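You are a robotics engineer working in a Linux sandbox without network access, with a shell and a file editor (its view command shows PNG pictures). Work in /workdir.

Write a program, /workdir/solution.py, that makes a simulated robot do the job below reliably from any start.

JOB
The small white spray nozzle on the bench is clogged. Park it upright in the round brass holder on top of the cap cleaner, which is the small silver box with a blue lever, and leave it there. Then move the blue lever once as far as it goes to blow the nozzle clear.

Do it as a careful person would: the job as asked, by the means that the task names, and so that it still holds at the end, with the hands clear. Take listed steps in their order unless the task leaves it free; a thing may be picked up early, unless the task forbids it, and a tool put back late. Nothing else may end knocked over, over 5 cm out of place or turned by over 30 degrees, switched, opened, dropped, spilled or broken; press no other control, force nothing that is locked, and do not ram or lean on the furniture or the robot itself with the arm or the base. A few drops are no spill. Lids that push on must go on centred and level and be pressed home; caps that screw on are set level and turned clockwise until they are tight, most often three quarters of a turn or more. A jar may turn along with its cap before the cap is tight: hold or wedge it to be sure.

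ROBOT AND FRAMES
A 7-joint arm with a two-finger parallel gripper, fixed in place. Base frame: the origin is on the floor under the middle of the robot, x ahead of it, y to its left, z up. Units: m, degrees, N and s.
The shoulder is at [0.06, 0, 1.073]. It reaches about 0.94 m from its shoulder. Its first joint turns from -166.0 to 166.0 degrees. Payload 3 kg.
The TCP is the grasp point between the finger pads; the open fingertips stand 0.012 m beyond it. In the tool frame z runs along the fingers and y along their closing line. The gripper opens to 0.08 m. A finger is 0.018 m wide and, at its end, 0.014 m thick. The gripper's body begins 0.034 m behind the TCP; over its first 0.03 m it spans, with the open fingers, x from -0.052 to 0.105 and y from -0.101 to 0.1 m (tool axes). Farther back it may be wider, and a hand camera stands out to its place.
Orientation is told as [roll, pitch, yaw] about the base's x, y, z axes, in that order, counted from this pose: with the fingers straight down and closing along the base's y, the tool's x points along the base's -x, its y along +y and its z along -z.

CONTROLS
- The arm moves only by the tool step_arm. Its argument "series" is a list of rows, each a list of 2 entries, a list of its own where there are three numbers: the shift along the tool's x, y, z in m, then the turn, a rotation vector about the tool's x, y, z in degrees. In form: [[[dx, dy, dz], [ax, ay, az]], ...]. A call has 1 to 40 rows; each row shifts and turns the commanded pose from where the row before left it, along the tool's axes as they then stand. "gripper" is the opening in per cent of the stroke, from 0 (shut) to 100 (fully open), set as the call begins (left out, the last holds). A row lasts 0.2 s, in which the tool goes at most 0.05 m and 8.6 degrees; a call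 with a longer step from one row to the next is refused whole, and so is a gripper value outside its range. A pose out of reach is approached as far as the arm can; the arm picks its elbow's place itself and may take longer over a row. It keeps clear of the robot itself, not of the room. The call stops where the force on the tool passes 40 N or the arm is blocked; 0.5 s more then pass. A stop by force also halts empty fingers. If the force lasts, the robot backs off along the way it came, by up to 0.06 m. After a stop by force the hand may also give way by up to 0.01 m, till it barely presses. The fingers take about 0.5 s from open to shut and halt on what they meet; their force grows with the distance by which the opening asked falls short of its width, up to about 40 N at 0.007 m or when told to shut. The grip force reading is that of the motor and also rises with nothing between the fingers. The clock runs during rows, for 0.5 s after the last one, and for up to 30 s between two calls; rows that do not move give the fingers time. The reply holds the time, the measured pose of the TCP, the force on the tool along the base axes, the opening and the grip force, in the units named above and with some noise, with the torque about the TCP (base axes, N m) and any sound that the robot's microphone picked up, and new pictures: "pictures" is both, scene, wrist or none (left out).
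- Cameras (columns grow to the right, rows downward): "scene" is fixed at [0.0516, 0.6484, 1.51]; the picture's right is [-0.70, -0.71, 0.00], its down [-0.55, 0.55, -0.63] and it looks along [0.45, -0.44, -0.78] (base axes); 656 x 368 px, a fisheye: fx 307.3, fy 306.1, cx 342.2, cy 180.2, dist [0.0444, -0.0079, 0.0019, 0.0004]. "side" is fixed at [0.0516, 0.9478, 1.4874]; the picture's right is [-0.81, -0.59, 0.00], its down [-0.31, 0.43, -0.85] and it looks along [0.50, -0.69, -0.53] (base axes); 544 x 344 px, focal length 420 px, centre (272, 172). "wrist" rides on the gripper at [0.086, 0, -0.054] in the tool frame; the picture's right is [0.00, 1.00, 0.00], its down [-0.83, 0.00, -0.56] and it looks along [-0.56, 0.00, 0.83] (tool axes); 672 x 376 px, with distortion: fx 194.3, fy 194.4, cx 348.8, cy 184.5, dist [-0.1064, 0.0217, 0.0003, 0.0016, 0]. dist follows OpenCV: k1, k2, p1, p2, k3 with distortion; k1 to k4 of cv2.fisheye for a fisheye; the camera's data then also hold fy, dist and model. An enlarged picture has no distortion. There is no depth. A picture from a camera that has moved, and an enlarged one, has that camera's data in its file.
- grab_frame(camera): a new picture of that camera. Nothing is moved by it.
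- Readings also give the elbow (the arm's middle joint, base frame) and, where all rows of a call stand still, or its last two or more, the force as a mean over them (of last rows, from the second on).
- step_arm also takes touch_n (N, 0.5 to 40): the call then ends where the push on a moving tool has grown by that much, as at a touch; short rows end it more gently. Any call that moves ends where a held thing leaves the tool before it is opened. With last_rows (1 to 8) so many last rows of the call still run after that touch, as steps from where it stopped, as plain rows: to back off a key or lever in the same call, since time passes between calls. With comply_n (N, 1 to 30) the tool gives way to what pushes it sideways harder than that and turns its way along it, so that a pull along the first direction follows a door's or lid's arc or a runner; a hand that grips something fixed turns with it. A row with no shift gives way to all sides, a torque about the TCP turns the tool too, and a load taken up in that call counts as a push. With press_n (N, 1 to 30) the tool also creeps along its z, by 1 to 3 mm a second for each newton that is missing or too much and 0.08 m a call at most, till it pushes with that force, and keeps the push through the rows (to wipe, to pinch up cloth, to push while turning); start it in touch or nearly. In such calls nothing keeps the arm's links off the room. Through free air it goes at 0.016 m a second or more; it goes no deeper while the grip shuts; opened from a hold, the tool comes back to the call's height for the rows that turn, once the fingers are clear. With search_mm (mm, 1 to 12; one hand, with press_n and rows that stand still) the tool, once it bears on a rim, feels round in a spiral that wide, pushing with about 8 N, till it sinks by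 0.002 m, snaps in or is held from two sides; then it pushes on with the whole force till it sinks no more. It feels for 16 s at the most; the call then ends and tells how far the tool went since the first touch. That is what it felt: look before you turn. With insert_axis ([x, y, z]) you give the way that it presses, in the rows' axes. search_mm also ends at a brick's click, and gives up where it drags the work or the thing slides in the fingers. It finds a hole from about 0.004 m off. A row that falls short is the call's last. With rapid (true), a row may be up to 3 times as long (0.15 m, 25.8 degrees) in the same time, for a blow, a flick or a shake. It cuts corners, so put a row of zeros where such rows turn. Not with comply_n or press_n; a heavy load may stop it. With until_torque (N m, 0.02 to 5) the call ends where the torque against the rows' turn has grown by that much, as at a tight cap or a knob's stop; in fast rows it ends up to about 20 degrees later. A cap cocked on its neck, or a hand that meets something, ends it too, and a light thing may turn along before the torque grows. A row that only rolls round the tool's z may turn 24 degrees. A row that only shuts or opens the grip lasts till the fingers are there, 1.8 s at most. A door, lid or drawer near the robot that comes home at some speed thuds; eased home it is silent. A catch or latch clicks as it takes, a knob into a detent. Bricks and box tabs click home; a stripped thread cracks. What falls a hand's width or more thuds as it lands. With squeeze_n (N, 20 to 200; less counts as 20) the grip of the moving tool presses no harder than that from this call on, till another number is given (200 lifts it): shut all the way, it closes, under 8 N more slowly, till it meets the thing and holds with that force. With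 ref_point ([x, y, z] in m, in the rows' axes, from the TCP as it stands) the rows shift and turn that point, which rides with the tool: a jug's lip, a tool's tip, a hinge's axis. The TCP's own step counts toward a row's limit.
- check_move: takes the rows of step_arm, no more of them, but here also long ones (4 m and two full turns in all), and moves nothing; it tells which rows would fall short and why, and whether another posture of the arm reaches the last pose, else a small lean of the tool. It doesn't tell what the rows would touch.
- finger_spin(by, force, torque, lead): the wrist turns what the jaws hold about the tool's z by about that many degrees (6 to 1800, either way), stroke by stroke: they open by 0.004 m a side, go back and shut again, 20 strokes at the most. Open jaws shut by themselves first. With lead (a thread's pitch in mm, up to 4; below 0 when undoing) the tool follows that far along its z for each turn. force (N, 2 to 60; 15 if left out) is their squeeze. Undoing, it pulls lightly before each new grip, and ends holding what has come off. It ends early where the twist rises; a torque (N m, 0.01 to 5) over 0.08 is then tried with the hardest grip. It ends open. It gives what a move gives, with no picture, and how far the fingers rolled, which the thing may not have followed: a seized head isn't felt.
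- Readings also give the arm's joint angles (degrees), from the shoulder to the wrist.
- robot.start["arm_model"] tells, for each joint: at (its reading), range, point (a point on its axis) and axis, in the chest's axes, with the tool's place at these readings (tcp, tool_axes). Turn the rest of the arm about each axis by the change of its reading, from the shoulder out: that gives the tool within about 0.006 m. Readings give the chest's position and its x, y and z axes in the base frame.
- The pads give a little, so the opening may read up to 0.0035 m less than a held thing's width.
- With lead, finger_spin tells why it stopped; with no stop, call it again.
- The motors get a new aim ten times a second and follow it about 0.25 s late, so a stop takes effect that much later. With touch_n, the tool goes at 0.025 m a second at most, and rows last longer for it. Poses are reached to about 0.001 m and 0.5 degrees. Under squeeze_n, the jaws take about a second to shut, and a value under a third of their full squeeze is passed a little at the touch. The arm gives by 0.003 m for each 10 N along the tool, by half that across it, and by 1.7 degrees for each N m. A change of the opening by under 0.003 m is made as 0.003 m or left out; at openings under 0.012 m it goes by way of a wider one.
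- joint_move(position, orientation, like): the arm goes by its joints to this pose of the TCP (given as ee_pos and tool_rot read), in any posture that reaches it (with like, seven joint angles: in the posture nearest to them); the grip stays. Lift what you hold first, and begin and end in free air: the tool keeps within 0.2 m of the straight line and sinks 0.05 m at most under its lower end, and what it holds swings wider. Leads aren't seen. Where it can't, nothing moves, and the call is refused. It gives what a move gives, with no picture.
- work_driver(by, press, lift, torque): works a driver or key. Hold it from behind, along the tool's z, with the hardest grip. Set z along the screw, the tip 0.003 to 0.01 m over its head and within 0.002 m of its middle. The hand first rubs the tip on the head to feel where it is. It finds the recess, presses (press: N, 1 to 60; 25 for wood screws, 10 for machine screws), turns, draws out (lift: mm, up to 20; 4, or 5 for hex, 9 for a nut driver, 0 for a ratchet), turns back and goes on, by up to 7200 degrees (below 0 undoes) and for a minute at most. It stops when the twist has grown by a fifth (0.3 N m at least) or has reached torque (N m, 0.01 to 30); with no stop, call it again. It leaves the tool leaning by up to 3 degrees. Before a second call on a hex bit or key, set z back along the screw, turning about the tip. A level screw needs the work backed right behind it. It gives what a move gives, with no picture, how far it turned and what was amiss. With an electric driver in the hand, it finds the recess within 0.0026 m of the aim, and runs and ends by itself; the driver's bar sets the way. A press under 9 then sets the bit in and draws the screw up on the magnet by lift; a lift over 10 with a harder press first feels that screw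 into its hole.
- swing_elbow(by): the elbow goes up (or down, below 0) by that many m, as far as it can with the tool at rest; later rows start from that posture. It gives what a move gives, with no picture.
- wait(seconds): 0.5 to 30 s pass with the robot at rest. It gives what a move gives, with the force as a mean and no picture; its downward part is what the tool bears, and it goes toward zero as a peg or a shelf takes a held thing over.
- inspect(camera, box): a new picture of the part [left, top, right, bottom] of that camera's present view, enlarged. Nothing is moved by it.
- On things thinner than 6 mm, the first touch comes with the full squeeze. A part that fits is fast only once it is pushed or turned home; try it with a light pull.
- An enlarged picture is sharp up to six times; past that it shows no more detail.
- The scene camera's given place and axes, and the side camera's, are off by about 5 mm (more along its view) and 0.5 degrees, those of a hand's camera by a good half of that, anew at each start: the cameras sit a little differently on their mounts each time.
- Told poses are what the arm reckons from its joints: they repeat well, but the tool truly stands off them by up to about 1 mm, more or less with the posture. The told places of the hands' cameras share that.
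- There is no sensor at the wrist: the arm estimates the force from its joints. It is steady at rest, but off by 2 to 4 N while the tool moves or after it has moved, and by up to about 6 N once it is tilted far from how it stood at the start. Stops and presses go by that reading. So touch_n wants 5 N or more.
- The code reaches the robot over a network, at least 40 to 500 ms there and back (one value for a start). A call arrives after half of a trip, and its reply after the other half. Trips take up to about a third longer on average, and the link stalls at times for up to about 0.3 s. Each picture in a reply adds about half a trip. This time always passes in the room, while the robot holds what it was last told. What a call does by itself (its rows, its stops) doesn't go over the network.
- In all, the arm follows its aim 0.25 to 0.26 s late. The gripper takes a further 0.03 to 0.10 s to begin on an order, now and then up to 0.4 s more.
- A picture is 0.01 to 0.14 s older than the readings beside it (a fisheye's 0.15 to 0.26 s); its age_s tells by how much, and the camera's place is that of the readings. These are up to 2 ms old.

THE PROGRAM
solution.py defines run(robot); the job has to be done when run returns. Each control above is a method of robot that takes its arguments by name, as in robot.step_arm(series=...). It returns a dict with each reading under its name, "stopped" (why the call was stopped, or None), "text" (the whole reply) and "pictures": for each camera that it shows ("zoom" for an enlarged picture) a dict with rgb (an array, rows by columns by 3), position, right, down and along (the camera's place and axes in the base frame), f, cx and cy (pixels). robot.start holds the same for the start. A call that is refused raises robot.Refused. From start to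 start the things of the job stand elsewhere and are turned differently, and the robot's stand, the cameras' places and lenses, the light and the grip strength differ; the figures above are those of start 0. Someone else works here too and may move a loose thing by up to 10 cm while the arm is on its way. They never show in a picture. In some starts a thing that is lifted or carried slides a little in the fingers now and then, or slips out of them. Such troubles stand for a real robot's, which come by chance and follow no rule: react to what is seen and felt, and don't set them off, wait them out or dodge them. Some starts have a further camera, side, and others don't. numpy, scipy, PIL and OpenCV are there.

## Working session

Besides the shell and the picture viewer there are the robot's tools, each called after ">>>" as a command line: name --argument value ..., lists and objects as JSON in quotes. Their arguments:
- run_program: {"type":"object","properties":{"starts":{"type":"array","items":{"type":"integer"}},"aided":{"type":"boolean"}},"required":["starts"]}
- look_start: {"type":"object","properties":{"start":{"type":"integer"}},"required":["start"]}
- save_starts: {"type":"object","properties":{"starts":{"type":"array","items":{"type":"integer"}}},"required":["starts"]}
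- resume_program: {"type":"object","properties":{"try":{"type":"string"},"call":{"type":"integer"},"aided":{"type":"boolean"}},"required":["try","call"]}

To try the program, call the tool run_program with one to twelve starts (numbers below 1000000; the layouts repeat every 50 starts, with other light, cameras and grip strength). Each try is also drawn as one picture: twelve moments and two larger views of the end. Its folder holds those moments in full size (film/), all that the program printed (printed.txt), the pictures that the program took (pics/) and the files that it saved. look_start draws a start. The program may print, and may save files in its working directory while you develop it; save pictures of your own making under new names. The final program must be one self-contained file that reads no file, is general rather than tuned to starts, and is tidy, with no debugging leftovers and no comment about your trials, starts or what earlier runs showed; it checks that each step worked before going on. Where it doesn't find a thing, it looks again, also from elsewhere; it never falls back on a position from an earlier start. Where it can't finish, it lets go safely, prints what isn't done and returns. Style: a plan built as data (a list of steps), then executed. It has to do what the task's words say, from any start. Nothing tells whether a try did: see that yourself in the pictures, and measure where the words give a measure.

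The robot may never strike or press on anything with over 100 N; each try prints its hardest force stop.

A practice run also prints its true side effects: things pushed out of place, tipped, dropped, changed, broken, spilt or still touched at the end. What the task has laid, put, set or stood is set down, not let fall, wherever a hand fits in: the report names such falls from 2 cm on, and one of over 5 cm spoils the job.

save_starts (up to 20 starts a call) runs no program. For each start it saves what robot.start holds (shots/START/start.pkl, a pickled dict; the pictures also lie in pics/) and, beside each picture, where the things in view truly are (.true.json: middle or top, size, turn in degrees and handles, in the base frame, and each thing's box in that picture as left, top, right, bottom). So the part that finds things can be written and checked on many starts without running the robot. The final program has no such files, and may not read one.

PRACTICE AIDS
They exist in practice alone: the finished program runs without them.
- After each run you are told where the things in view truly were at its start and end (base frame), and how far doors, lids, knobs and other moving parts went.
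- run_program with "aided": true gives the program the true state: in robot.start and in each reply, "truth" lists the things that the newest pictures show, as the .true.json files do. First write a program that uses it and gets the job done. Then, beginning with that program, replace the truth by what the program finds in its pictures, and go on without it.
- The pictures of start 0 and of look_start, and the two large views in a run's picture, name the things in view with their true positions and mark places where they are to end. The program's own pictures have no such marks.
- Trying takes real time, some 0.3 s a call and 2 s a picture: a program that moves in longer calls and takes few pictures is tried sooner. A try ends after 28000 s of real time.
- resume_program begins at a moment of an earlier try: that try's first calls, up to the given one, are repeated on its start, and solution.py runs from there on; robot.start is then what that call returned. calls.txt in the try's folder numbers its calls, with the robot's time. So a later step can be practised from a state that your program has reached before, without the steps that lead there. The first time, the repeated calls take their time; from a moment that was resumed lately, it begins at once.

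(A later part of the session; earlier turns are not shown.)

>>> run_program --starts '[688,689,690,691,692,693,694,695,696,2047,2048,2029]'

```text
start 688: the program ran to its end; ended at 308 s after 163 calls; force stops 0; side effects: none; picture: runs/045_start688/film.png
truly, at the start (base frame, m): clogged nozzle middle [0.445, 0.383, 0.887], turned 71.0 degrees; cap cleaner spigot top [0.368, 0.537, 0.944], turned -135.0 degrees; cap cleaner air lever middle [0.412, 0.503, 0.977], turned to -0.0 degrees (shut 0.0, open 35.0); ink bottle cap middle [0.099, 0.58, 1.021], turned -45.0 degrees; ink bottle cap middle [0.042, 0.636, 1.021], turned -45.0 degrees; ink bottle middle [0.099, 0.58, 0.947], turned -45.0 degrees; ink bottle middle [0.042, 0.636, 0.947], turned -45.0 degrees; ink mixer cup middle [0.226, 0.735, 0.975], slid to -0.0 (shut 0.0, open 0.005); ink mixer switch middle [0.142, 0.694, 0.906], turned to -0.0 degrees (shut 0.0, open 50.0); black tint pump middle [0.127, 0.94, 1.224], slid to -0.0 (shut 0.0, open 0.013)
truly, at the end (base frame, m): clogged nozzle middle [0.367, 0.539, 0.951], turned 140.0 degrees; cap cleaner spigot top [0.368, 0.537, 0.944], turned -135.0 degrees; cap cleaner air lever middle [0.412, 0.503, 0.977], turned to -0.0 degrees (shut 0.0, open 35.0); ink bottle cap middle [0.099, 0.58, 1.021], turned -45.0 degrees; ink bottle middle [0.099, 0.58, 0.947], turned -45.0 degrees; ink bottle cap middle [0.042, 0.636, 1.021], turned -45.0 degrees; ink mixer cup middle [0.226, 0.735, 0.975], slid to -0.0 (shut 0.0, open 0.005); ink bottle middle [0.042, 0.636, 0.947], turned -45.0 degrees; clogged caps dish middle [0.444, 0.263, 0.888], turned -45.0 degrees; ink mixer switch middle [0.142, 0.694, 0.906], turned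 to -0.0 degrees (shut 0.0, open 50.0)
truly, parts that move: cap cleaner air lever turns from 0 (shut) to 35 (open) degrees: -0 at the start, -0 to 35 on the way, -0 at the end; ink mixer cup slides from 0 (shut) to 5 (open) mm: -0 at the start, -0 to -0 on the way, -0 at the end; ink mixer switch turns from 0 (shut) to 50 (open) degrees: -0 at the start, -0 to -0 on the way, -0 at the end; black tint pump slides from 0 (shut) to 13 (open) mm: -0 at the start, -0 to -0 on the way, -0 at the end; compressor switch turns from 0 (shut) to 50 (open) degrees: -0 at the start, -0 to -0 on the way, -0 at the end; compressor drain valve turns from 0 (shut) to 90 (open) degrees: 0 at the start, 0 to 0 on the way, 0 at the end; blue tint pump slides from 0 (shut) to 13 (open) mm: -0 at the start, -0 to -0 on the way, -0 at the end; right aerosol bench drawer slides from 0 (shut) to 360 (open) mm: 0 at the start, 0 to 0 on the way, 0 at the end
Could not park the nozzle in the holder: the nozzle slipped out of the fingers.
The nozzle stands in the holder and the lever has been moved once to its stop.

start 689: the program ran to its end; ended at 164 s after 87 calls; force stops 0; side effects: none; picture: runs/045_start689/film.png
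truly, at the start (base frame, m): clogged nozzle middle [0.413, -0.174, 0.887], turned -35.0 degrees; cap cleaner spigot top [0.537, -0.368, 0.944], turned 135.0 degrees; cap cleaner air lever middle [0.503, -0.412, 0.977], turned to -0.0 degrees (shut 0.0, open 35.0); compressor switch middle [0.28, -0.747, 1.059], turned to -0.0 degrees (shut 0.0, open 50.0); clogged caps dish middle [0.366, -0.342, 0.888], turned -135.0 degrees; compressor drain valve middle [0.236, -0.731, 0.949], turned to 0.0 degrees (shut 0.0, open 90.0)
truly, at the end (base frame, m): clogged nozzle middle [0.537, -0.367, 0.951], turned -34.0 degrees; cap cleaner spigot top [0.537, -0.368, 0.944], turned 135.0 degrees; cap cleaner air lever middle [0.503, -0.412, 0.977], turned to -0.0 degrees (shut 0.0, open 35.0); ink bottle cap middle [0.58, -0.099, 1.021], turned -135.0 degrees; clogged caps dish middle [0.366, -0.342, 0.888], turned -135.0 degrees; ink bottle middle [0.58, -0.099, 0.947], turned -135.0 degrees; ink bottle cap middle [0.636, -0.042, 1.021], turned -135.0 degrees; ink mixer cup middle [0.735, -0.226, 0.975], slid to -0.0 (shut 0.0, open 0.005); ink bottle middle [0.636, -0.042, 0.947], turned -135.0 degrees; ink mixer switch middle [0.694, -0.142, 0.906], turned to -0.0 degrees (shut 0.0, open 50.0)
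truly, parts that move: cap cleaner air lever turns from 0 (shut) to 35 (open) degrees: -0 at the start, -0 to 35 on the way, -0 at the end; compressor switch turns from 0 (shut) to 50 (open) degrees: -0 at the start, -0 to -0 on the way, -0 at the end; compressor drain valve turns from 0 (shut) to 90 (open) degrees: 0 at the start, 0 to 0 on the way, 0 at the end; ink mixer cup slides from 0 (shut) to 5 (open) mm: -0 at the start, -0 to -0 on the way, -0 at the end; ink mixer switch turns from 0 (shut) to 50 (open) degrees: -0 at the start, -0 to -0 on the way, -0 at the end; black tint pump slides from 0 (shut) to 13 (open) mm: -0 at the start, -0 to -0 on the way, -0 at the end; yellow tint pump slides from 0 (shut) to 13 (open) mm: -0 at the start, -0 to -0 on the way, -0 at the end; right aerosol bench drawer slides from 0 (shut) to 360 (open) mm: 0 at the start, 0 to 0 on the way, 0 at the end
The nozzle stands in the holder and the lever has been moved once to its stop.

start 690: the program ran to its end; ended at 271 s after 114 calls; force stops 0; side effects: none; picture: runs/045_start690/film.png
truly, at the start (base frame, m): clogged nozzle middle [0.483, -0.179, 0.887], turned 162.0 degrees; cap cleaner spigot top [0.537, -0.368, 0.944], turned 135.0 degrees; cap cleaner air lever middle [0.503, -0.412, 0.977], turned to -0.0 degrees (shut 0.0, open 35.0); ink bottle cap middle [0.58, -0.099, 1.021], turned -135.0 degrees; ink bottle cap middle [0.636, -0.042, 1.021], turned -135.0 degrees; ink bottle middle [0.58, -0.099, 0.947], turned -135.0 degrees; ink bottle middle [0.636, -0.042, 0.947], turned -135.0 degrees; ink mixer switch middle [0.694, -0.142, 0.906], turned to -0.0 degrees (shut 0.0, open 50.0)
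truly, at the end (base frame, m): clogged nozzle middle [0.537, -0.367, 0.951], turned -2.0 degrees; cap cleaner spigot top [0.537, -0.368, 0.944], turned 135.0 degrees; cap cleaner air lever middle [0.503, -0.412, 0.977], turned to -0.0 degrees (shut 0.0, open 35.0); ink bottle cap middle [0.58, -0.099, 1.021], turned -135.0 degrees; ink bottle middle [0.58, -0.099, 0.947], turned -135.0 degrees; ink bottle cap middle [0.636, -0.042, 1.021], turned -135.0 degrees; ink mixer cup middle [0.735, -0.226, 0.975], slid to -0.0 (shut 0.0, open 0.005); ink bottle middle [0.636, -0.042, 0.947], turned -135.0 degrees; ink mixer switch middle [0.694, -0.142, 0.906], turned to -0.0 degrees (shut 0.0, open 50.0)
truly, parts that move: cap cleaner air lever turns from 0 (shut) to 35 (open) degrees: -0 at the start, -0 to 35 on the way, -0 at the end; ink mixer switch turns from 0 (shut) to 50 (open) degrees: -0 at the start, -0 to -0 on the way, -0 at the end; ink mixer cup slides from 0 (shut) to 5 (open) mm: -0 at the start, -0 to -0 on the way, -0 at the end; compressor switch turns from 0 (shut) to 50 (open) degrees: -0 at the start, -0 to -0 on the way, -0 at the end; compressor drain valve turns from 0 (shut) to 90 (open) degrees: 0 at the start, 0 to 0 on the way, 0 at the end; black tint pump slides from 0 (shut) to 13 (open) mm: -0 at the start, -0 to -0 on the way, -0 at the end; blue tint pump slides from 0 (shut) to 13 (open) mm: -0 at the start, -0 to -0 on the way, -0 at the end; yellow tint pump slides from 0 (shut) to 13 (open) mm: -0 at the start, -0 to -0 on the way, -0 at the end
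Could not pick up the nozzle: the nozzle is no longer where it was.
The nozzle stands in the holder and the lever has been moved once to its stop.

start 691: the program ran to its end; ended at 232 s after 114 calls; force stops 0; side effects: none; picture: runs/045_start691/film.png
truly, at the start (base frame, m): clogged nozzle middle [0.503, 0.131, 0.887], turned 129.0 degrees; cap cleaner spigot top [0.64, 0.17, 0.944], turned -180.0 degrees; cap cleaner air lever middle [0.647, 0.114, 0.977], turned to -0.0 degrees (shut 0.0, open 35.0); compressor switch middle [0.726, -0.28, 1.059], turned to -0.0 degrees (shut 0.0, open 50.0); clogged caps dish middle [0.5, -0.112, 0.888], turned -90.0 degrees; compressor drain valve middle [0.683, -0.3, 0.949], turned to 0.0 degrees (shut 0.0, open 90.0)
truly, at the end (base frame, m): clogged nozzle middle [0.64, 0.169, 0.951], turned 122.0 degrees; cap cleaner spigot top [0.64, 0.17, 0.944], turned -180.0 degrees; cap cleaner air lever middle [0.647, 0.114, 0.977], turned to -0.0 degrees (shut 0.0, open 35.0); ink bottle cap middle [0.48, 0.39, 1.021], turned -90.0 degrees; ink bottle middle [0.48, 0.39, 0.947], turned -90.0 degrees; ink bottle cap middle [0.48, 0.47, 1.021], turned -90.0 degrees; ink mixer cup middle [0.68, 0.41, 0.975], slid to -0.0 (shut 0.0, open 0.005); ink bottle middle [0.48, 0.47, 0.947], turned -90.0 degrees; ink mixer switch middle [0.591, 0.44, 0.906], turned to -0.0 degrees (shut 0.0, open 50.0); clogged caps dish middle [0.5, -0.112, 0.888], turned -90.0 degrees
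truly, parts that move: cap cleaner air lever turns from 0 (shut) to 35 (open) degrees: -0 at the start, -0 to 35 on the way, -0 at the end; compressor switch turns from 0 (shut) to 50 (open) degrees: -0 at the start, -0 to -0 on the way, -0 at the end; compressor drain valve turns from 0 (shut) to 90 (open) degrees: 0 at the start, 0 to 0 on the way, 0 at the end; ink mixer cup slides from 0 (shut) to 5 (open) mm: -0 at the start, -0 to -0 on the way, -0 at the end; ink mixer switch turns from 0 (shut) to 50 (open) degrees: -0 at the start, -0 to -0 on the way, -0 at the end; black tint pump slides from 0 (shut) to 13 (open) mm: -0 at the start, -0 to -0 on the way, -0 at the end; blue tint pump slides from 0 (shut) to 13 (open) mm: -0 at the start, -0 to -0 on the way, -0 at the end; right aerosol bench drawer slides from 0 (shut) to 360 (open) mm: 0 at the start, 0 to 0 on the way, 0 at the end
Could not pick up the nozzle: the nozzle is no longer where it was.
The nozzle stands in the holder and the lever has been moved once to its stop.

start 692: the program ran to its end; ended at 172 s after 86 calls; force stops 0; side effects: none; picture: runs/045_start692/film.png
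truly, at the start (base frame, m): clogged nozzle middle [0.076, 0.443, 0.887], turned 82.0 degrees; cap cleaner spigot top [0.297, 0.537, 0.944], turned -135.0 degrees; cap cleaner air lever middle [0.341, 0.503, 0.977], turned to -0.0 degrees (shut 0.0, open 35.0); compressor switch middle [0.676, 0.28, 1.059], turned to -0.0 degrees (shut 0.0, open 50.0); compressor drain valve middle [0.66, 0.236, 0.949], turned to 0.0 degrees (shut 0.0, open 90.0); clogged caps dish middle [0.31, 0.268, 0.888], turned -45.0 degrees
truly, at the end (base frame, m): clogged nozzle middle [0.297, 0.537, 0.951], turned 54.0 degrees; cap cleaner spigot top [0.297, 0.537, 0.944], turned -135.0 degrees; cap cleaner air lever middle [0.341, 0.503, 0.977], turned to -0.0 degrees (shut 0.0, open 35.0); ink bottle cap middle [0.028, 0.58, 1.021], turned -45.0 degrees; ink bottle middle [0.028, 0.58, 0.947], turned -45.0 degrees; ink bottle cap middle [-0.028, 0.636, 1.021], turned -45.0 degrees; clogged caps dish middle [0.31, 0.268, 0.888], turned -45.0 degrees; ink mixer cup middle [0.156, 0.735, 0.975], slid to -0.0 (shut 0.0, open 0.005); ink bottle middle [-0.028, 0.636, 0.947], turned -45.0 degrees; ink mixer switch middle [0.072, 0.694, 0.906], turned to -0.0 degrees (shut 0.0, open 50.0)
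truly, parts that move: cap cleaner air lever turns from 0 (shut) to 35 (open) degrees: -0 at the start, -0 to 35 on the way, -0 at the end; compressor switch turns from 0 (shut) to 50 (open) degrees: -0 at the start, -0 to -0 on the way, -0 at the end; compressor drain valve turns from 0 (shut) to 90 (open) degrees: 0 at the start, 0 to 0 on the way, 0 at the end; ink mixer cup slides from 0 (shut) to 5 (open) mm: -0 at the start, -0 to -0 on the way, -0 at the end; ink mixer switch turns from 0 (shut) to 50 (open) degrees: -0 at the start, -0 to -0 on the way, -0 at the end; black tint pump slides from 0 (shut) to 13 (open) mm: -0 at the start, -0 to -0 on the way, -0 at the end; right aerosol bench drawer slides from 0 (shut) to 360 (open) mm: 0 at the start, 0 to 0 on the way, 0 at the end
The nozzle stands in the holder and the lever has been moved once to its stop.

start 693: the program ran to its end; ended at 217 s after 122 calls; force stops 0; side effects: none; picture: runs/045_start693/film.png
truly, at the start (base frame, m): clogged nozzle middle [0.309, 0.364, 0.887], turned -36.0 degrees; cap cleaner spigot top [0.332, 0.502, 0.944], turned -135.0 degrees; cap cleaner air lever middle [0.377, 0.467, 0.977], turned to -0.0 degrees (shut 0.0, open 35.0); ink bottle cap middle [0.064, 0.544, 1.021], turned -45.0 degrees; clogged caps dish middle [0.426, 0.313, 0.888], turned -45.0 degrees; ink bottle middle [0.064, 0.544, 0.947], turned -45.0 degrees; ink mixer cup middle [0.191, 0.7, 0.975], slid to -0.0 (shut 0.0, open 0.005)
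truly, at the end (base frame, m): clogged nozzle middle [0.332, 0.502, 0.951], turned -35.0 degrees; cap cleaner spigot top [0.332, 0.502, 0.944], turned -135.0 degrees; cap cleaner air lever middle [0.377, 0.467, 0.977], turned to -0.0 degrees (shut 0.0, open 35.0); ink bottle cap middle [0.064, 0.544, 1.021], turned -45.0 degrees; ink bottle middle [0.064, 0.544, 0.947], turned -45.0 degrees; ink bottle cap middle [0.007, 0.601, 1.021], turned -45.0 degrees; clogged caps dish middle [0.426, 0.313, 0.888], turned -45.0 degrees; ink mixer cup middle [0.191, 0.7, 0.975], slid to -0.0 (shut 0.0, open 0.005); ink bottle middle [0.007, 0.601, 0.947], turned -45.0 degrees; ink mixer switch middle [0.107, 0.659, 0.906], turned to -0.0 degrees (shut 0.0, open 50.0)
truly, parts that move: cap cleaner air lever turns from 0 (shut) to 35 (open) degrees: -0 at the start, -0 to 35 on the way, -0 at the end; ink mixer cup slides from 0 (shut) to 5 (open) mm: -0 at the start, -0 to -0 on the way, -0 at the end; ink mixer switch turns from 0 (shut) to 50 (open) degrees: -0 at the start, -0 to -0 on the way, -0 at the end; compressor switch turns from 0 (shut) to 50 (open) degrees: -0 at the start, -0 to -0 on the way, -0 at the end; compressor drain valve turns from 0 (shut) to 90 (open) degrees: 0 at the start, 0 to 0 on the way, 0 at the end; black tint pump slides from 0 (shut) to 13 (open) mm: -0 at the start, -0 to -0 on the way, -0 at the end; yellow tint pump slides from 0 (shut) to 13 (open) mm: -0 at the start, -0 to -0 on the way, -0 at the end; right aerosol bench drawer slides from 0 (shut) to 360 (open) mm: 0 at the start, 0 to 0 on the way, 0 at the end
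Could not park the nozzle in the holder: the nozzle slipped out of the fingers.
The nozzle stands in the holder and the lever has been moved once to its stop.

start 694: the program ran to its end; ended at 183 s after 83 calls; force stops 0; side effects: none; picture: runs/045_start694/film.png
truly, at the start (base frame, m): clogged nozzle middle [0.211, 0.378, 0.887], turned -158.0 degrees; cap cleaner spigot top [0.368, 0.467, 0.944], turned -135.0 degrees; cap cleaner air lever middle [0.412, 0.432, 0.977], turned to -0.0 degrees (shut 0.0, open 35.0); ink bottle cap middle [0.099, 0.509, 1.021], turned -45.0 degrees; ink bottle cap middle [0.042, 0.566, 1.021], turned -45.0 degrees; ink bottle middle [0.099, 0.509, 0.947], turned -45.0 degrees; ink bottle middle [0.042, 0.566, 0.947], turned -45.0 degrees; ink mixer cup middle [0.226, 0.665, 0.975], slid to -0.0 (shut 0.0, open 0.005); ink mixer switch middle [0.142, 0.623, 0.906], turned to -0.0 degrees (shut 0.0, open 50.0); stirring stick middle [-0.103, 0.704, 0.988], turned -45.0 degrees; stirring stick middle [-0.067, 0.739, 0.988], turned -45.0 degrees
truly, at the end (base frame, m): clogged nozzle middle [0.367, 0.466, 0.951], turned -157.0 degrees; cap cleaner spigot top [0.368, 0.467, 0.944], turned -135.0 degrees; cap cleaner air lever middle [0.412, 0.432, 0.977], turned to -0.0 degrees (shut 0.0, open 35.0); ink bottle cap middle [0.099, 0.509, 1.021], turned -45.0 degrees; ink bottle middle [0.099, 0.509, 0.947], turned -45.0 degrees; ink bottle cap middle [0.042, 0.566, 1.021], turned -45.0 degrees; ink mixer cup middle [0.226, 0.665, 0.975], slid to -0.0 (shut 0.0, open 0.005); ink bottle middle [0.042, 0.566, 0.947], turned -45.0 degrees; ink mixer switch middle [0.142, 0.623, 0.906], turned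 to -0.0 degrees (shut 0.0, open 50.0)
truly, parts that move: cap cleaner air lever turns from 0 (shut) to 35 (open) degrees: -0 at the start, -0 to 35 on the way, -0 at the end; ink mixer cup slides from 0 (shut) to 5 (open) mm: -0 at the start, -0 to -0 on the way, -0 at the end; ink mixer switch turns from 0 (shut) to 50 (open) degrees: -0 at the start, -0 to -0 on the way, -0 at the end; compressor switch turns from 0 (shut) to 50 (open) degrees: -0 at the start, -0 to -0 on the way, -0 at the end; compressor drain valve turns from 0 (shut) to 90 (open) degrees: 0 at the start, 0 to 0 on the way, 0 at the end; right aerosol bench drawer slides from 0 (shut) to 360 (open) mm: 0 at the start, 0 to 0 on the way, 0 at the end
The nozzle stands in the holder and the lever has been moved once to its stop.

start 695: the program ran to its end; ended at 162 s after 88 calls; force stops 0; side effects: none; picture: runs/045_start695/film.png
truly, at the start (base frame, m): clogged nozzle middle [0.353, 0.36, 0.887], turned 24.0 degrees; cap cleaner spigot top [0.368, 0.537, 0.944], turned -135.0 degrees; cap cleaner air lever middle [0.412, 0.503, 0.977], turned to -0.0 degrees (shut 0.0, open 35.0); ink bottle middle [0.099, 0.58, 0.947], turned -45.0 degrees; clogged caps dish middle [0.478, 0.229, 0.888], turned -45.0 degrees; ink mixer cup middle [0.226, 0.735, 0.975], slid to -0.0 (shut 0.0, open 0.005)
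truly, at the end (base frame, m): clogged nozzle middle [0.367, 0.537, 0.951], turned 25.0 degrees; cap cleaner spigot top [0.368, 0.537, 0.944], turned -135.0 degrees; cap cleaner air lever middle [0.412, 0.503, 0.977], turned to -0.0 degrees (shut 0.0, open 35.0); ink bottle cap middle [0.099, 0.58, 1.021], turned -45.0 degrees; ink bottle middle [0.099, 0.58, 0.947], turned -45.0 degrees; ink bottle cap middle [0.042, 0.636, 1.021], turned -45.0 degrees; ink mixer cup middle [0.226, 0.735, 0.975], slid to -0.0 (shut 0.0, open 0.005); ink bottle middle [0.042, 0.636, 0.947], turned -45.0 degrees; ink mixer switch middle [0.142, 0.694, 0.906], turned to -0.0 degrees (shut 0.0, open 50.0); clogged caps dish middle [0.478, 0.229, 0.888], turned -45.0 degrees
truly, parts that move: cap cleaner air lever turns from 0 (shut) to 35 (open) degrees: -0 at the start, -0 to 35 on the way, -0 at the end; ink mixer cup slides from 0 (shut) to 5 (open) mm: -0 at the start, -0 to -0 on the way, -0 at the end; ink mixer switch turns from 0 (shut) to 50 (open) degrees: -0 at the start, -0 to -0 on the way, -0 at the end; compressor switch turns from 0 (shut) to 50 (open) degrees: -0 at the start, -0 to -0 on the way, -0 at the end; compressor drain valve turns from 0 (shut) to 90 (open) degrees: 0 at the start, 0 to 0 on the way, 0 at the end; black tint pump slides from 0 (shut) to 13 (open) mm: -0 at the start, -0 to -0 on the way, -0 at the end; right aerosol bench drawer slides from 0 (shut) to 360 (open) mm: 0 at the start, 0 to 0 on the way, 0 at the end
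The nozzle stands in the holder and the lever has been moved once to its stop.

start 696: the program ran to its end; ended at 358 s after 163 calls; force stops 0; side effects: none; picture: runs/045_start696/film.png
truly, at the start (base frame, m): clogged nozzle middle [0.6, -0.004, 0.887], turned 69.0 degrees; cap cleaner spigot top [0.59, 0.12, 0.944], turned -180.0 degrees; cap cleaner air lever middle [0.597, 0.064, 0.977], turned to -0.0 degrees (shut 0.0, open 35.0); ink bottle cap middle [0.43, 0.34, 1.021], turned -90.0 degrees; ink bottle cap middle [0.43, 0.42, 1.021], turned -90.0 degrees; ink bottle middle [0.43, 0.34, 0.947], turned -90.0 degrees; ink mixer cup middle [0.63, 0.36, 0.975], slid to -0.0 (shut 0.0, open 0.005); ink bottle middle [0.43, 0.42, 0.947], turned -90.0 degrees; ink mixer switch middle [0.541, 0.39, 0.906], turned to -0.0 degrees (shut 0.0, open 50.0); clogged caps dish middle [0.45, -0.128, 0.888], turned -90.0 degrees
truly, at the end (base frame, m): clogged nozzle middle [0.589, 0.12, 0.951], turned 2.0 degrees; cap cleaner spigot top [0.59, 0.12, 0.944], turned -180.0 degrees; cap cleaner air lever middle [0.597, 0.064, 0.977], turned to -0.0 degrees (shut 0.0, open 35.0); ink bottle cap middle [0.43, 0.34, 1.021], turned -90.0 degrees; ink bottle middle [0.43, 0.34, 0.947], turned -90.0 degrees; ink bottle cap middle [0.43, 0.42, 1.021], turned -90.0 degrees; ink mixer cup middle [0.63, 0.36, 0.975], slid to -0.0 (shut 0.0, open 0.005); ink bottle middle [0.43, 0.42, 0.947], turned -90.0 degrees; clogged caps dish middle [0.45, -0.128, 0.888], turned -90.0 degrees; ink mixer switch middle [0.541, 0.39, 0.906], turned to -0.0 degrees (shut 0.0, open 50.0)
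truly, parts that move: cap cleaner air lever turns from 0 (shut) to 35 (open) degrees: -0 at the start, -0 to 35 on the way, -0 at the end; ink mixer cup slides from 0 (shut) to 5 (open) mm: -0 at the start, -0 to -0 on the way, -0 at the end; ink mixer switch turns from 0 (shut) to 50 (open) degrees: -0 at the start, -0 to -0 on the way, -0 at the end; compressor switch turns from 0 (shut) to 50 (open) degrees: -0 at the start, -0 to -0 on the way, -0 at the end; compressor drain valve turns from 0 (shut) to 90 (open) degrees: 0 at the start, 0 to 0 on the way, 0 at the end; black tint pump slides from 0 (shut) to 13 (open) mm: -0 at the start, -0 to -0 on the way, -0 at the end; yellow tint pump slides from 0 (shut) to 13 (open) mm: -0 at the start, -0 to -0 on the way, -0 at the end; right aerosol bench drawer slides from 0 (shut) to 360 (open) mm: 0 at the start, 0 to 0 on the way, 0 at the end
Could not pick up the nozzle: the nozzle is no longer where it was.
The nozzle stands in the holder and the lever has been moved once to its stop.

start 2047: the program ran to its end; ended at 232 s after 123 calls; force stops 0; side effects: none; picture: runs/045_start2047/film.png
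truly, at the start (base frame, m): clogged nozzle middle [0.118, 0.665, 0.887], turned 13.0 degrees; cap cleaner spigot top [0.085, 0.75, 0.944], turned -135.0 degrees; cap cleaner air lever middle [0.129, 0.715, 0.977], turned to -0.0 degrees (shut 0.0, open 35.0); compressor switch middle [0.464, 0.492, 1.059], turned to -0.0 degrees (shut 0.0, open 50.0); compressor drain valve middle [0.448, 0.448, 0.949], turned to 0.0 degrees (shut 0.0, open 90.0); clogged caps dish middle [0.081, 0.555, 0.888], turned -45.0 degrees
truly, at the end (base frame, m): clogged nozzle middle [0.084, 0.749, 0.951], turned -1.0 degrees; cap cleaner spigot top [0.085, 0.75, 0.944], turned -135.0 degrees; cap cleaner air lever middle [0.129, 0.715, 0.977], turned to -0.0 degrees (shut 0.0, open 35.0); ink bottle cap middle [-0.184, 0.792, 1.021], turned -45.0 degrees; clogged caps dish middle [0.081, 0.555, 0.888], turned -45.0 degrees; ink bottle middle [-0.184, 0.792, 0.947], turned -45.0 degrees; ink bottle cap middle [-0.24, 0.849, 1.021], turned -45.0 degrees; ink mixer cup middle [-0.057, 0.948, 0.975], slid to -0.0 (shut 0.0, open 0.005); ink bottle middle [-0.24, 0.849, 0.947], turned -45.0 degrees; ink mixer switch middle [-0.14, 0.906, 0.906], turned to -0.0 degrees (shut 0.0, open 50.0)
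truly, parts that move: cap cleaner air lever turns from 0 (shut) to 35 (open) degrees: -0 at the start, -0 to 35 on the way, -0 at the end; compressor switch turns from 0 (shut) to 50 (open) degrees: -0 at the start, -0 to -0 on the way, -0 at the end; compressor drain valve turns from 0 (shut) to 90 (open) degrees: 0 at the start, 0 to 0 on the way, 0 at the end; ink mixer cup slides from 0 (shut) to 5 (open) mm: -0 at the start, -0 to -0 on the way, -0 at the end; ink mixer switch turns from 0 (shut) to 50 (open) degrees: -0 at the start, -0 to -0 on the way, -0 at the end; right aerosol bench drawer slides from 0 (shut) to 360 (open) mm: 0 at the start, 0 to 0 on the way, 0 at the end
The nozzle stands in the holder and the lever has been moved once to its stop.

start 2048: the program ran to its end; ended at 317 s after 146 calls; force stops 0; side effects: none; picture: runs/045_start2048/film.png
truly, at the start (base frame, m): clogged nozzle middle [0.153, 0.665, 0.887], turned -161.0 degrees; cap cleaner spigot top [0.403, 0.502, 0.944], turned -135.0 degrees; cap cleaner air lever middle [0.447, 0.467, 0.977], turned to -0.0 degrees (shut 0.0, open 35.0); ink bottle cap middle [0.078, 0.601, 1.021], turned -45.0 degrees; ink bottle cap middle [0.134, 0.544, 1.021], turned -45.0 degrees; ink bottle middle [0.078, 0.601, 0.947], turned -45.0 degrees; ink bottle middle [0.134, 0.544, 0.947], turned -45.0 degrees; stirring stick middle [-0.067, 0.739, 0.988], turned -45.0 degrees
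truly, at the end (base frame, m): clogged nozzle middle [0.403, 0.503, 0.951], turned -170.0 degrees; cap cleaner spigot top [0.403, 0.502, 0.944], turned -135.0 degrees; cap cleaner air lever middle [0.447, 0.467, 0.977], turned to -0.0 degrees (shut 0.0, open 35.0); ink bottle cap middle [0.134, 0.544, 1.021], turned -45.0 degrees; clogged caps dish middle [0.369, 0.338, 0.888], turned -45.0 degrees; ink bottle middle [0.134, 0.544, 0.947], turned -45.0 degrees; ink bottle cap middle [0.078, 0.601, 1.021], turned -45.0 degrees; ink mixer cup middle [0.261, 0.7, 0.975], slid to -0.0 (shut 0.0, open 0.005); ink bottle middle [0.078, 0.601, 0.947], turned -45.0 degrees; ink mixer switch middle [0.178, 0.659, 0.906], turned to -0.0 degrees (shut 0.0, open 50.0)
truly, parts that move: cap cleaner air lever turns from 0 (shut) to 35 (open) degrees: -0 at the start, -0 to 35 on the way, -0 at the end; ink mixer cup slides from 0 (shut) to 5 (open) mm: -0 at the start, -0 to -0 on the way, -0 at the end; ink mixer switch turns from 0 (shut) to 50 (open) degrees: -0 at the start, -0 to -0 on the way, -0 at the end; compressor switch turns from 0 (shut) to 50 (open) degrees: -0 at the start, -0 to -0 on the way, -0 at the end; compressor drain valve turns from 0 (shut) to 90 (open) degrees: 0 at the start, 0 to 0 on the way, 0 at the end; black tint pump slides from 0 (shut) to 13 (open) mm: -0 at the start, -0 to -0 on the way, -0 at the end; blue tint pump slides from 0 (shut) to 13 (open) mm: -0 at the start, -0 to -0 on the way, -0 at the end; yellow tint pump slides from 0 (shut) to 13 (open) mm: -0 at the start, -0 to -0 on the way, -0 at the end
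The nozzle stands in the holder and the lever has been moved once to its stop.

start 2029: the program ran to its end; ended at 434 s after 205 calls; force stops 0; side effects: clogged cap tipped; picture: runs/045_start2029/film.png
truly, at the start (base frame, m): clogged nozzle middle [0.11, 0.692, 0.887], turned -76.0 degrees; cap cleaner spigot top [0.368, 0.537, 0.944], turned -135.0 degrees; cap cleaner air lever middle [0.412, 0.503, 0.977], turned to -0.0 degrees (shut 0.0, open 35.0); ink bottle cap middle [0.099, 0.58, 1.021], turned -45.0 degrees; ink bottle cap middle [0.042, 0.636, 1.021], turned -45.0 degrees; ink bottle middle [0.099, 0.58, 0.947], turned -45.0 degrees; ink bottle middle [0.042, 0.636, 0.947], turned -45.0 degrees
truly, at the end (base frame, m): clogged nozzle middle [0.052, 0.59, 0.887], turned -90.0 degrees; cap cleaner spigot top [0.368, 0.537, 0.944], turned -135.0 degrees; cap cleaner air lever middle [0.412, 0.503, 0.977], turned to -0.0 degrees (shut 0.0, open 35.0); ink bottle cap middle [0.099, 0.58, 1.021], turned -45.0 degrees; ink bottle middle [0.099, 0.58, 0.947], turned -45.0 degrees; ink bottle cap middle [0.042, 0.636, 1.021], turned -45.0 degrees; clogged caps dish middle [0.38, 0.327, 0.888], turned -45.0 degrees; ink mixer cup middle [0.226, 0.735, 0.975], slid to -0.0 (shut 0.0, open 0.005); ink bottle middle [0.042, 0.636, 0.947], turned -45.0 degrees; ink mixer switch middle [0.142, 0.694, 0.906], turned to -0.0 degrees (shut 0.0, open 50.0)
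truly, parts that move: cap cleaner air lever turns from 0 (shut) to 35 (open) degrees: -0 at the start, -0 to -0 on the way, -0 at the end; ink mixer cup slides from 0 (shut) to 5 (open) mm: -0 at the start, -0 to -0 on the way, -0 at the end; ink mixer switch turns from 0 (shut) to 50 (open) degrees: -0 at the start, -0 to -0 on the way, -0 at the end; compressor switch turns from 0 (shut) to 50 (open) degrees: -0 at the start, -0 to -0 on the way, -0 at the end; compressor drain valve turns from 0 (shut) to 90 (open) degrees: 0 at the start, 0 to 0 on the way, 0 at the end; black tint pump slides from 0 (shut) to 13 (open) mm: -0 at the start, -0 to -0 on the way, -0 at the end; blue tint pump slides from 0 (shut) to 13 (open) mm: -0 at the start, -0 to -0 on the way, -0 at the end; middle aerosol bench drawer slides from 0 (shut) to 360 (open) mm: 0 at the start, 0 to 0 on the way, 0 at the end
Could not stand the nozzle where it can be taken: the nozzle slipped out of the fingers.
Could not stand the nozzle where it can be taken: the nozzle slipped out of the fingers.
Could not stand the nozzle where it can be taken: the hand has no room at the nozzle.
Could not stand the nozzle where it can be taken: the hand has no room at the nozzle.
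Could not stand the nozzle where it can be taken: the hand has no room at the nozzle.
Could not stand the nozzle where it can be taken: the hand has no room at the nozzle.
Could not stand the nozzle where it can be taken: the hand has no room at the nozzle.
Could not stand the nozzle where it can be taken: the hand has no room at the nozzle.
Could not stand the nozzle where it can be taken: the hand has no room at the nozzle.
Could not stand the nozzle where it can be taken: the hand has no room at the nozzle.
Could not stand the nozzle where it can be taken: the hand has no room at the nozzle.
Could not stand the nozzle where it can be taken: the hand has no room at the nozzle.
Not done: find the nozzle; stand the nozzle where it can be taken; pick up the nozzle; park the nozzle in the holder; see that the nozzle stands in the holder; move the lever once to its stop; see that the nozzle has stayed in the holder; take the hand clear.
```

```bash
cd /workdir && cat runs/045_start2029/calls.txt | cut -c1-170 | sed -n 50,215p; ls runs/045_start2029/pics/*.png | xargs -n1 basename | tr '\n' ' '
```

```text
50 90.5 s grab_frame
51 91.2 s check_move
52 94.3 s step_arm
53 94.5 s grab_frame
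54 95.2 s check_move
55 99.9 s step_arm
56 100.1 s grab_frame
57 100.8 s check_move
58 103.9 s step_arm
59 104.1 s grab_frame
60 104.8 s check_move
61 107.5 s step_arm
62 107.7 s grab_frame
63 116.7 s check_move
64 122.0 s step_arm
65 124.4 s step_arm
66 124.6 s inspect
67 126.0 s step_arm
68 127.3 s step_arm
69 128.6 s step_arm
70 131.1 s step_arm
71 133.6 s step_arm
72 135.4 s step_arm
73 135.6 s inspect
74 136.7 s check_move
75 138.1 s step_arm
76 140.1 s step_arm
77 142.4 s step_arm
78 143.0 s check_move
79 145.5 s step_arm
80 147.2 s step_arm
81 147.4 s inspect
82 148.3 s check_move
83 154.9 s step_arm
84 156.6 s swing_elbow
85 156.7 s inspect
86 159.6 s check_move
87 166.4 s step_arm
88 166.6 s inspect
89 170.2 s step_arm
90 171.0 s check_move
91 172.8 s step_arm
92 173.0 s inspect
93 174.4 s step_arm
94 175.7 s step_arm
95 177.0 s step_arm
96 179.5 s step_arm
97 182.0 s step_arm
98 183.9 s step_arm
99 184.0 s inspect
100 185.1 s check_move
101 188.5 s step_arm
102 190.6 s step_arm
103 192.9 s step_arm
104 193.5 s check_move
105 196.0 s step_arm
106 196.2 s inspect
107 197.0 s check_move
108 202.7 s step_arm
109 202.9 s inspect
110 205.4 s check_move
111 208.1 s step_arm
112 210.6 s step_arm
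113 210.7 s grab_frame
114 211.6 s check_move
115 213.9 s step_arm
116 214.1 s grab_frame
117 215.0 s check_move
118 218.1 s step_arm
119 218.2 s grab_frame
120 219.5 s check_move
121 224.6 s step_arm
122 227.1 s step_arm
123 227.3 s inspect
124 228.0 s check_move
125 232.5 s step_arm
126 232.7 s inspect
127 235.8 s check_move
128 238.5 s step_arm
129 241.0 s step_arm
130 241.2 s grab_frame
131 242.1 s check_move
132 244.4 s step_arm
133 244.6 s grab_frame
134 245.6 s check_move
135 251.1 s step_arm
136 251.2 s grab_frame
137 252.2 s check_move
138 256.5 s step_arm
139 256.7 s grab_frame
140 257.6 s check_move
141 261.5 s step_arm
142 261.7 s grab_frame
143 262.6 s check_move
144 269.7 s step_arm
145 269.9 s grab_frame
146 285.2 s check_move
147 291.1 s step_arm
148 296.2 s joint_move
149 296.8 s check_move
150 302.3 s step_arm
151 305.0 s step_arm
152 305.2 s inspect
153 306.0 s check_move
154 311.1 s step_arm
155 311.2 s inspect
156 314.6 s check_move
157 319.5 s step_arm
158 319.7 s inspect
159 320.5 s check_move
160 325.4 s step_arm
161 325.6 s inspect
162 328.8 s check_move
163 333.7 s step_arm
164 333.9 s inspect
165 334.7 s check_move
166 339.6 s step_arm
167 339.8 s inspect
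168 343.0 s check_move
169 347.9 s step_arm
170 348.0 s inspect
171 348.8 s check_move
172 353.7 s step_arm
173 353.9 s inspect
174 357.4 s check_move
175 362.3 s step_arm
176 362.4 s inspect
177 363.2 s check_move
178 368.1 s step_arm
179 368.2 s inspect
180 371.8 s check_move
181 376.7 s step_arm
182 376.9 s inspect
183 377.7 s check_move
184 382.6 s step_arm
185 382.8 s inspect
186 386.0 s check_move
187 391.1 s step_arm
188 391.2 s inspect
189 392.0 s check_move
190 396.9 s step_arm
191 397.1 s inspect
192 400.5 s check_move
193 405.6 s step_arm
194 405.8 s inspect
195 406.6 s check_move
196 411.7 s step_arm
197 411.8 s inspect
198 415.4 s check_move
199 420.5 s step_arm
200 420.7 s inspect
201 421.5 s check_move
202 426.4 s step_arm
203 426.6 s inspect
204 429.9 s check_move
205 433.4 s step_arm
000_scene.png 000_side.png 000_wrist.png 002_wrist.png 005_wrist.png 007_wrist.png 010_wrist.png 011_zoom.png 013_wrist.png 016_wrist.png 017_zoom.png 019_wrist.png 020_zoom.png 023_wrist.png 026_wrist.png 028_wrist.png 029_zoom.png 031_wrist.png 033_zoom.png 035_wrist.png 039_wrist.png 040_zoom.png 045_zoom.png 049_zoom.png 053_zoom.png 058_wrist.png 062_wrist.png 065_wrist.png 069_wrist.png 072_wrist.png 076_wrist.png 082_zoom.png 090_zoom.png 100_zoom.png 105_zoom.png 109_zoom.png 113_zoom.png 121_zoom.png 130_zoom.png 133_zoom.png 138_wrist.png 141_wrist.png 144_wrist.png 149_zoom.png 153_zoom.png 157_wrist.png 160_wrist.png 164_wrist.png 167_wrist.png 171_wrist.png 174_wrist.png 183_zoom.png 186_zoom.png 190_zoom.png 193_zoom.png 196_zoom.png 200_zoom.png 203_zoom.png 206_zoom.png 210_zoom.png 213_zoom.png 216_zoom.png 220_zoom.png 223_zoom.png 226_zoom.png 230_zoom.png 233_zoom.png 236_zoom.png 239_zoom.png 
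```

View /workdir/runs/045_start2029/film.png

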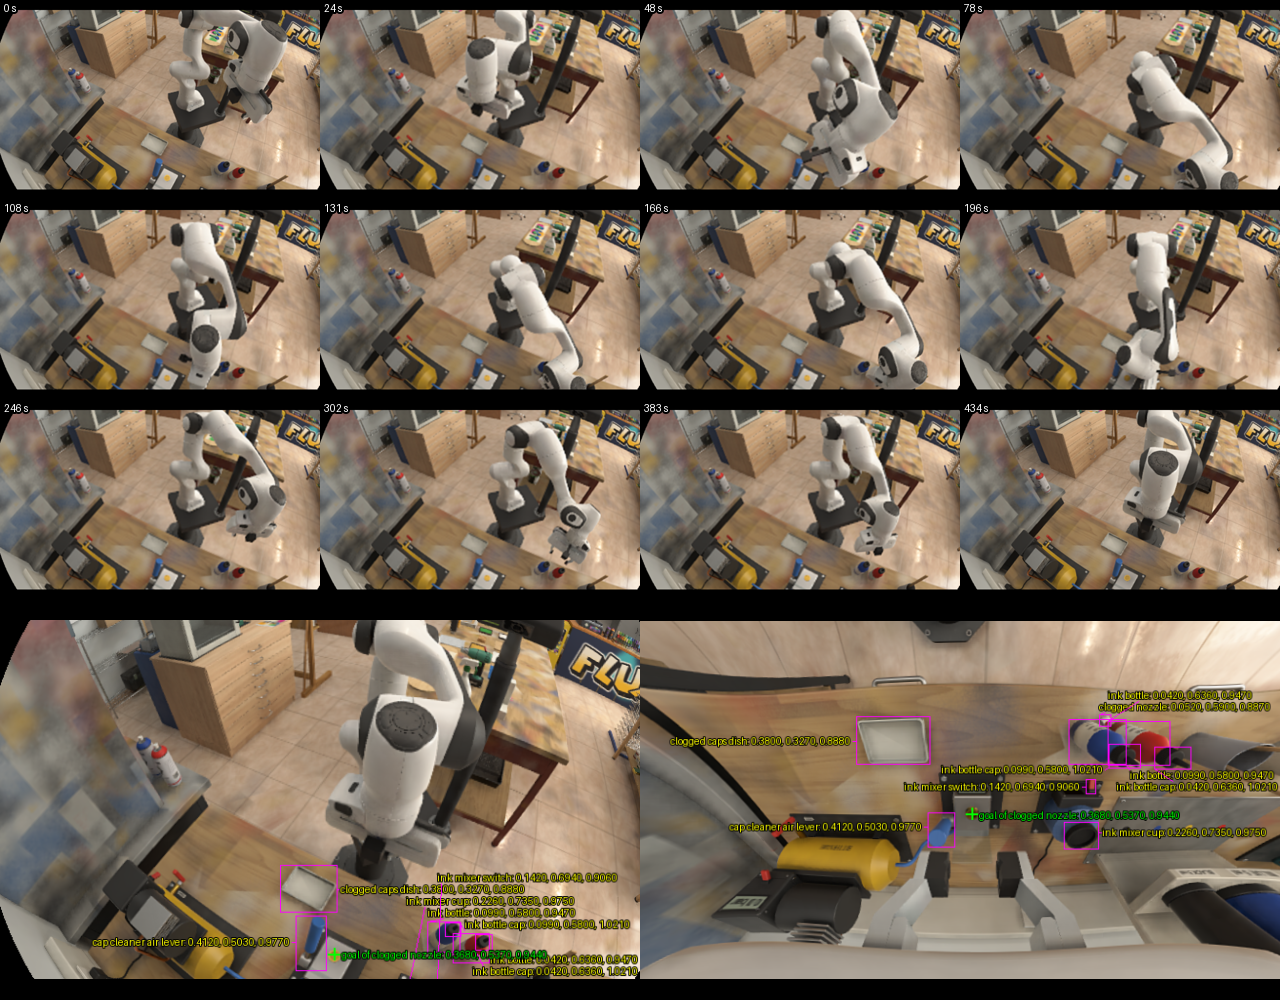

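```bash
cd /workdir && cat > dev/seq.py <<'EOF'
import sys, glob, cv2, numpy as np
d = sys.argv[1]
tiles = []
for n in sys.argv[2:]:
    f = glob.glob(f'/workdir/runs/{d}/pics/{n}_*.png')[0]
    im = cv2.resize(cv2.imread(f), (400, 224))
    cv2.putText(im, n, (5, 18), 0, 0.6, (0, 255, 0), 2)
    tiles.append(im)
while len(tiles) % 4: tiles.append(np.zeros((224, 400, 3), np.uint8))
cv2.imwrite('/workdir/dev/seq.png', np.vstack([np.hstack(tiles[i:i + 4]) for i in range(0, len(tiles), 4)]))
EOF
python3 dev/seq.py 045_start2029 049 053 082 090 100 105 109 113 121 130 133 138 141 149 153 160; cat dev/t_corner.py | head -80
```

```text
from ref import *
def views_of(d):
    sv=[r for r in d['rec'] if r['tag']=='survey' and r['view'].dist is not None][:9]
    lr=[r for r in d['rec'] if r['tag']=='look_round' and r['view'].dist is not None][:6]
    mo=d['rec'][-1]['mount']
    return [View(r['pic'],mo) for r in sv+lr]
def clear(R,poses,gap):
    m,r,w=hand_balls(gap);P=poses[...,None,:3]+m@tool_axes(poses).swapaxes(-1,-2);return (R.distance(P)-r).min()
def setup(n,noz):
    s=int(n.split('start')[1]);d=run_data(n);j=Job(Fake(s));j.cleaner=d['cleaner'];j.rim=d['rim'];B=j.bench=Bench(d['cleaner']);B.measure(views_of(d))
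    B.vacate(B.world(noz));return j,B,Ref(d['cleaner'])
if __name__=='__main__':
  for n,noz in(('032_start48',(-.291,-.063,.0075)),('030_start329',(-.292,-.073,.0075))):
    j,B,R=setup(n,np.array(noz));f0=B.filled.copy();print(n)
    for u,v in [(noz[0]*1e3,noz[1]*1e3),(-300,-58),(-270,-80),(-250,-62),(-230,-62),(-260,-110),(-320,-70),(-325,-20),(-260,-150)]:
        B.filled=f0.copy();p=B.world(np.array([u,v,7.5])/1e3);B.vacate(p);j.nozzle=Nozzle(p,UP)
        g=j.choose_grasp();dr=j.plan_drag(max(min(g.room,.003),-.004))
        print((u,v),'grasp',g.pose is not None and (round(g.pose[3]-B.yaw)%360,int(g.pose[4]),round(g.gap*1e3),int(g.moves),'room %.1f true %.1f'%(g.room*1e3,1e3*clear(R,np.array([g.pose,shifted(g.pose,HOVER*UP)]),g.gap))),
              'drag',dr is not None and (round(dr[0,3]-B.yaw)%360,((dr[1]-dr[0])[:3]@B.axes.T*1e3).round()[:2],'room %.1f true %.1f'%(1e3*B.room(spread(dr,.004),0).min(),1e3*clear(R,spread(dr,.004),0))))
```

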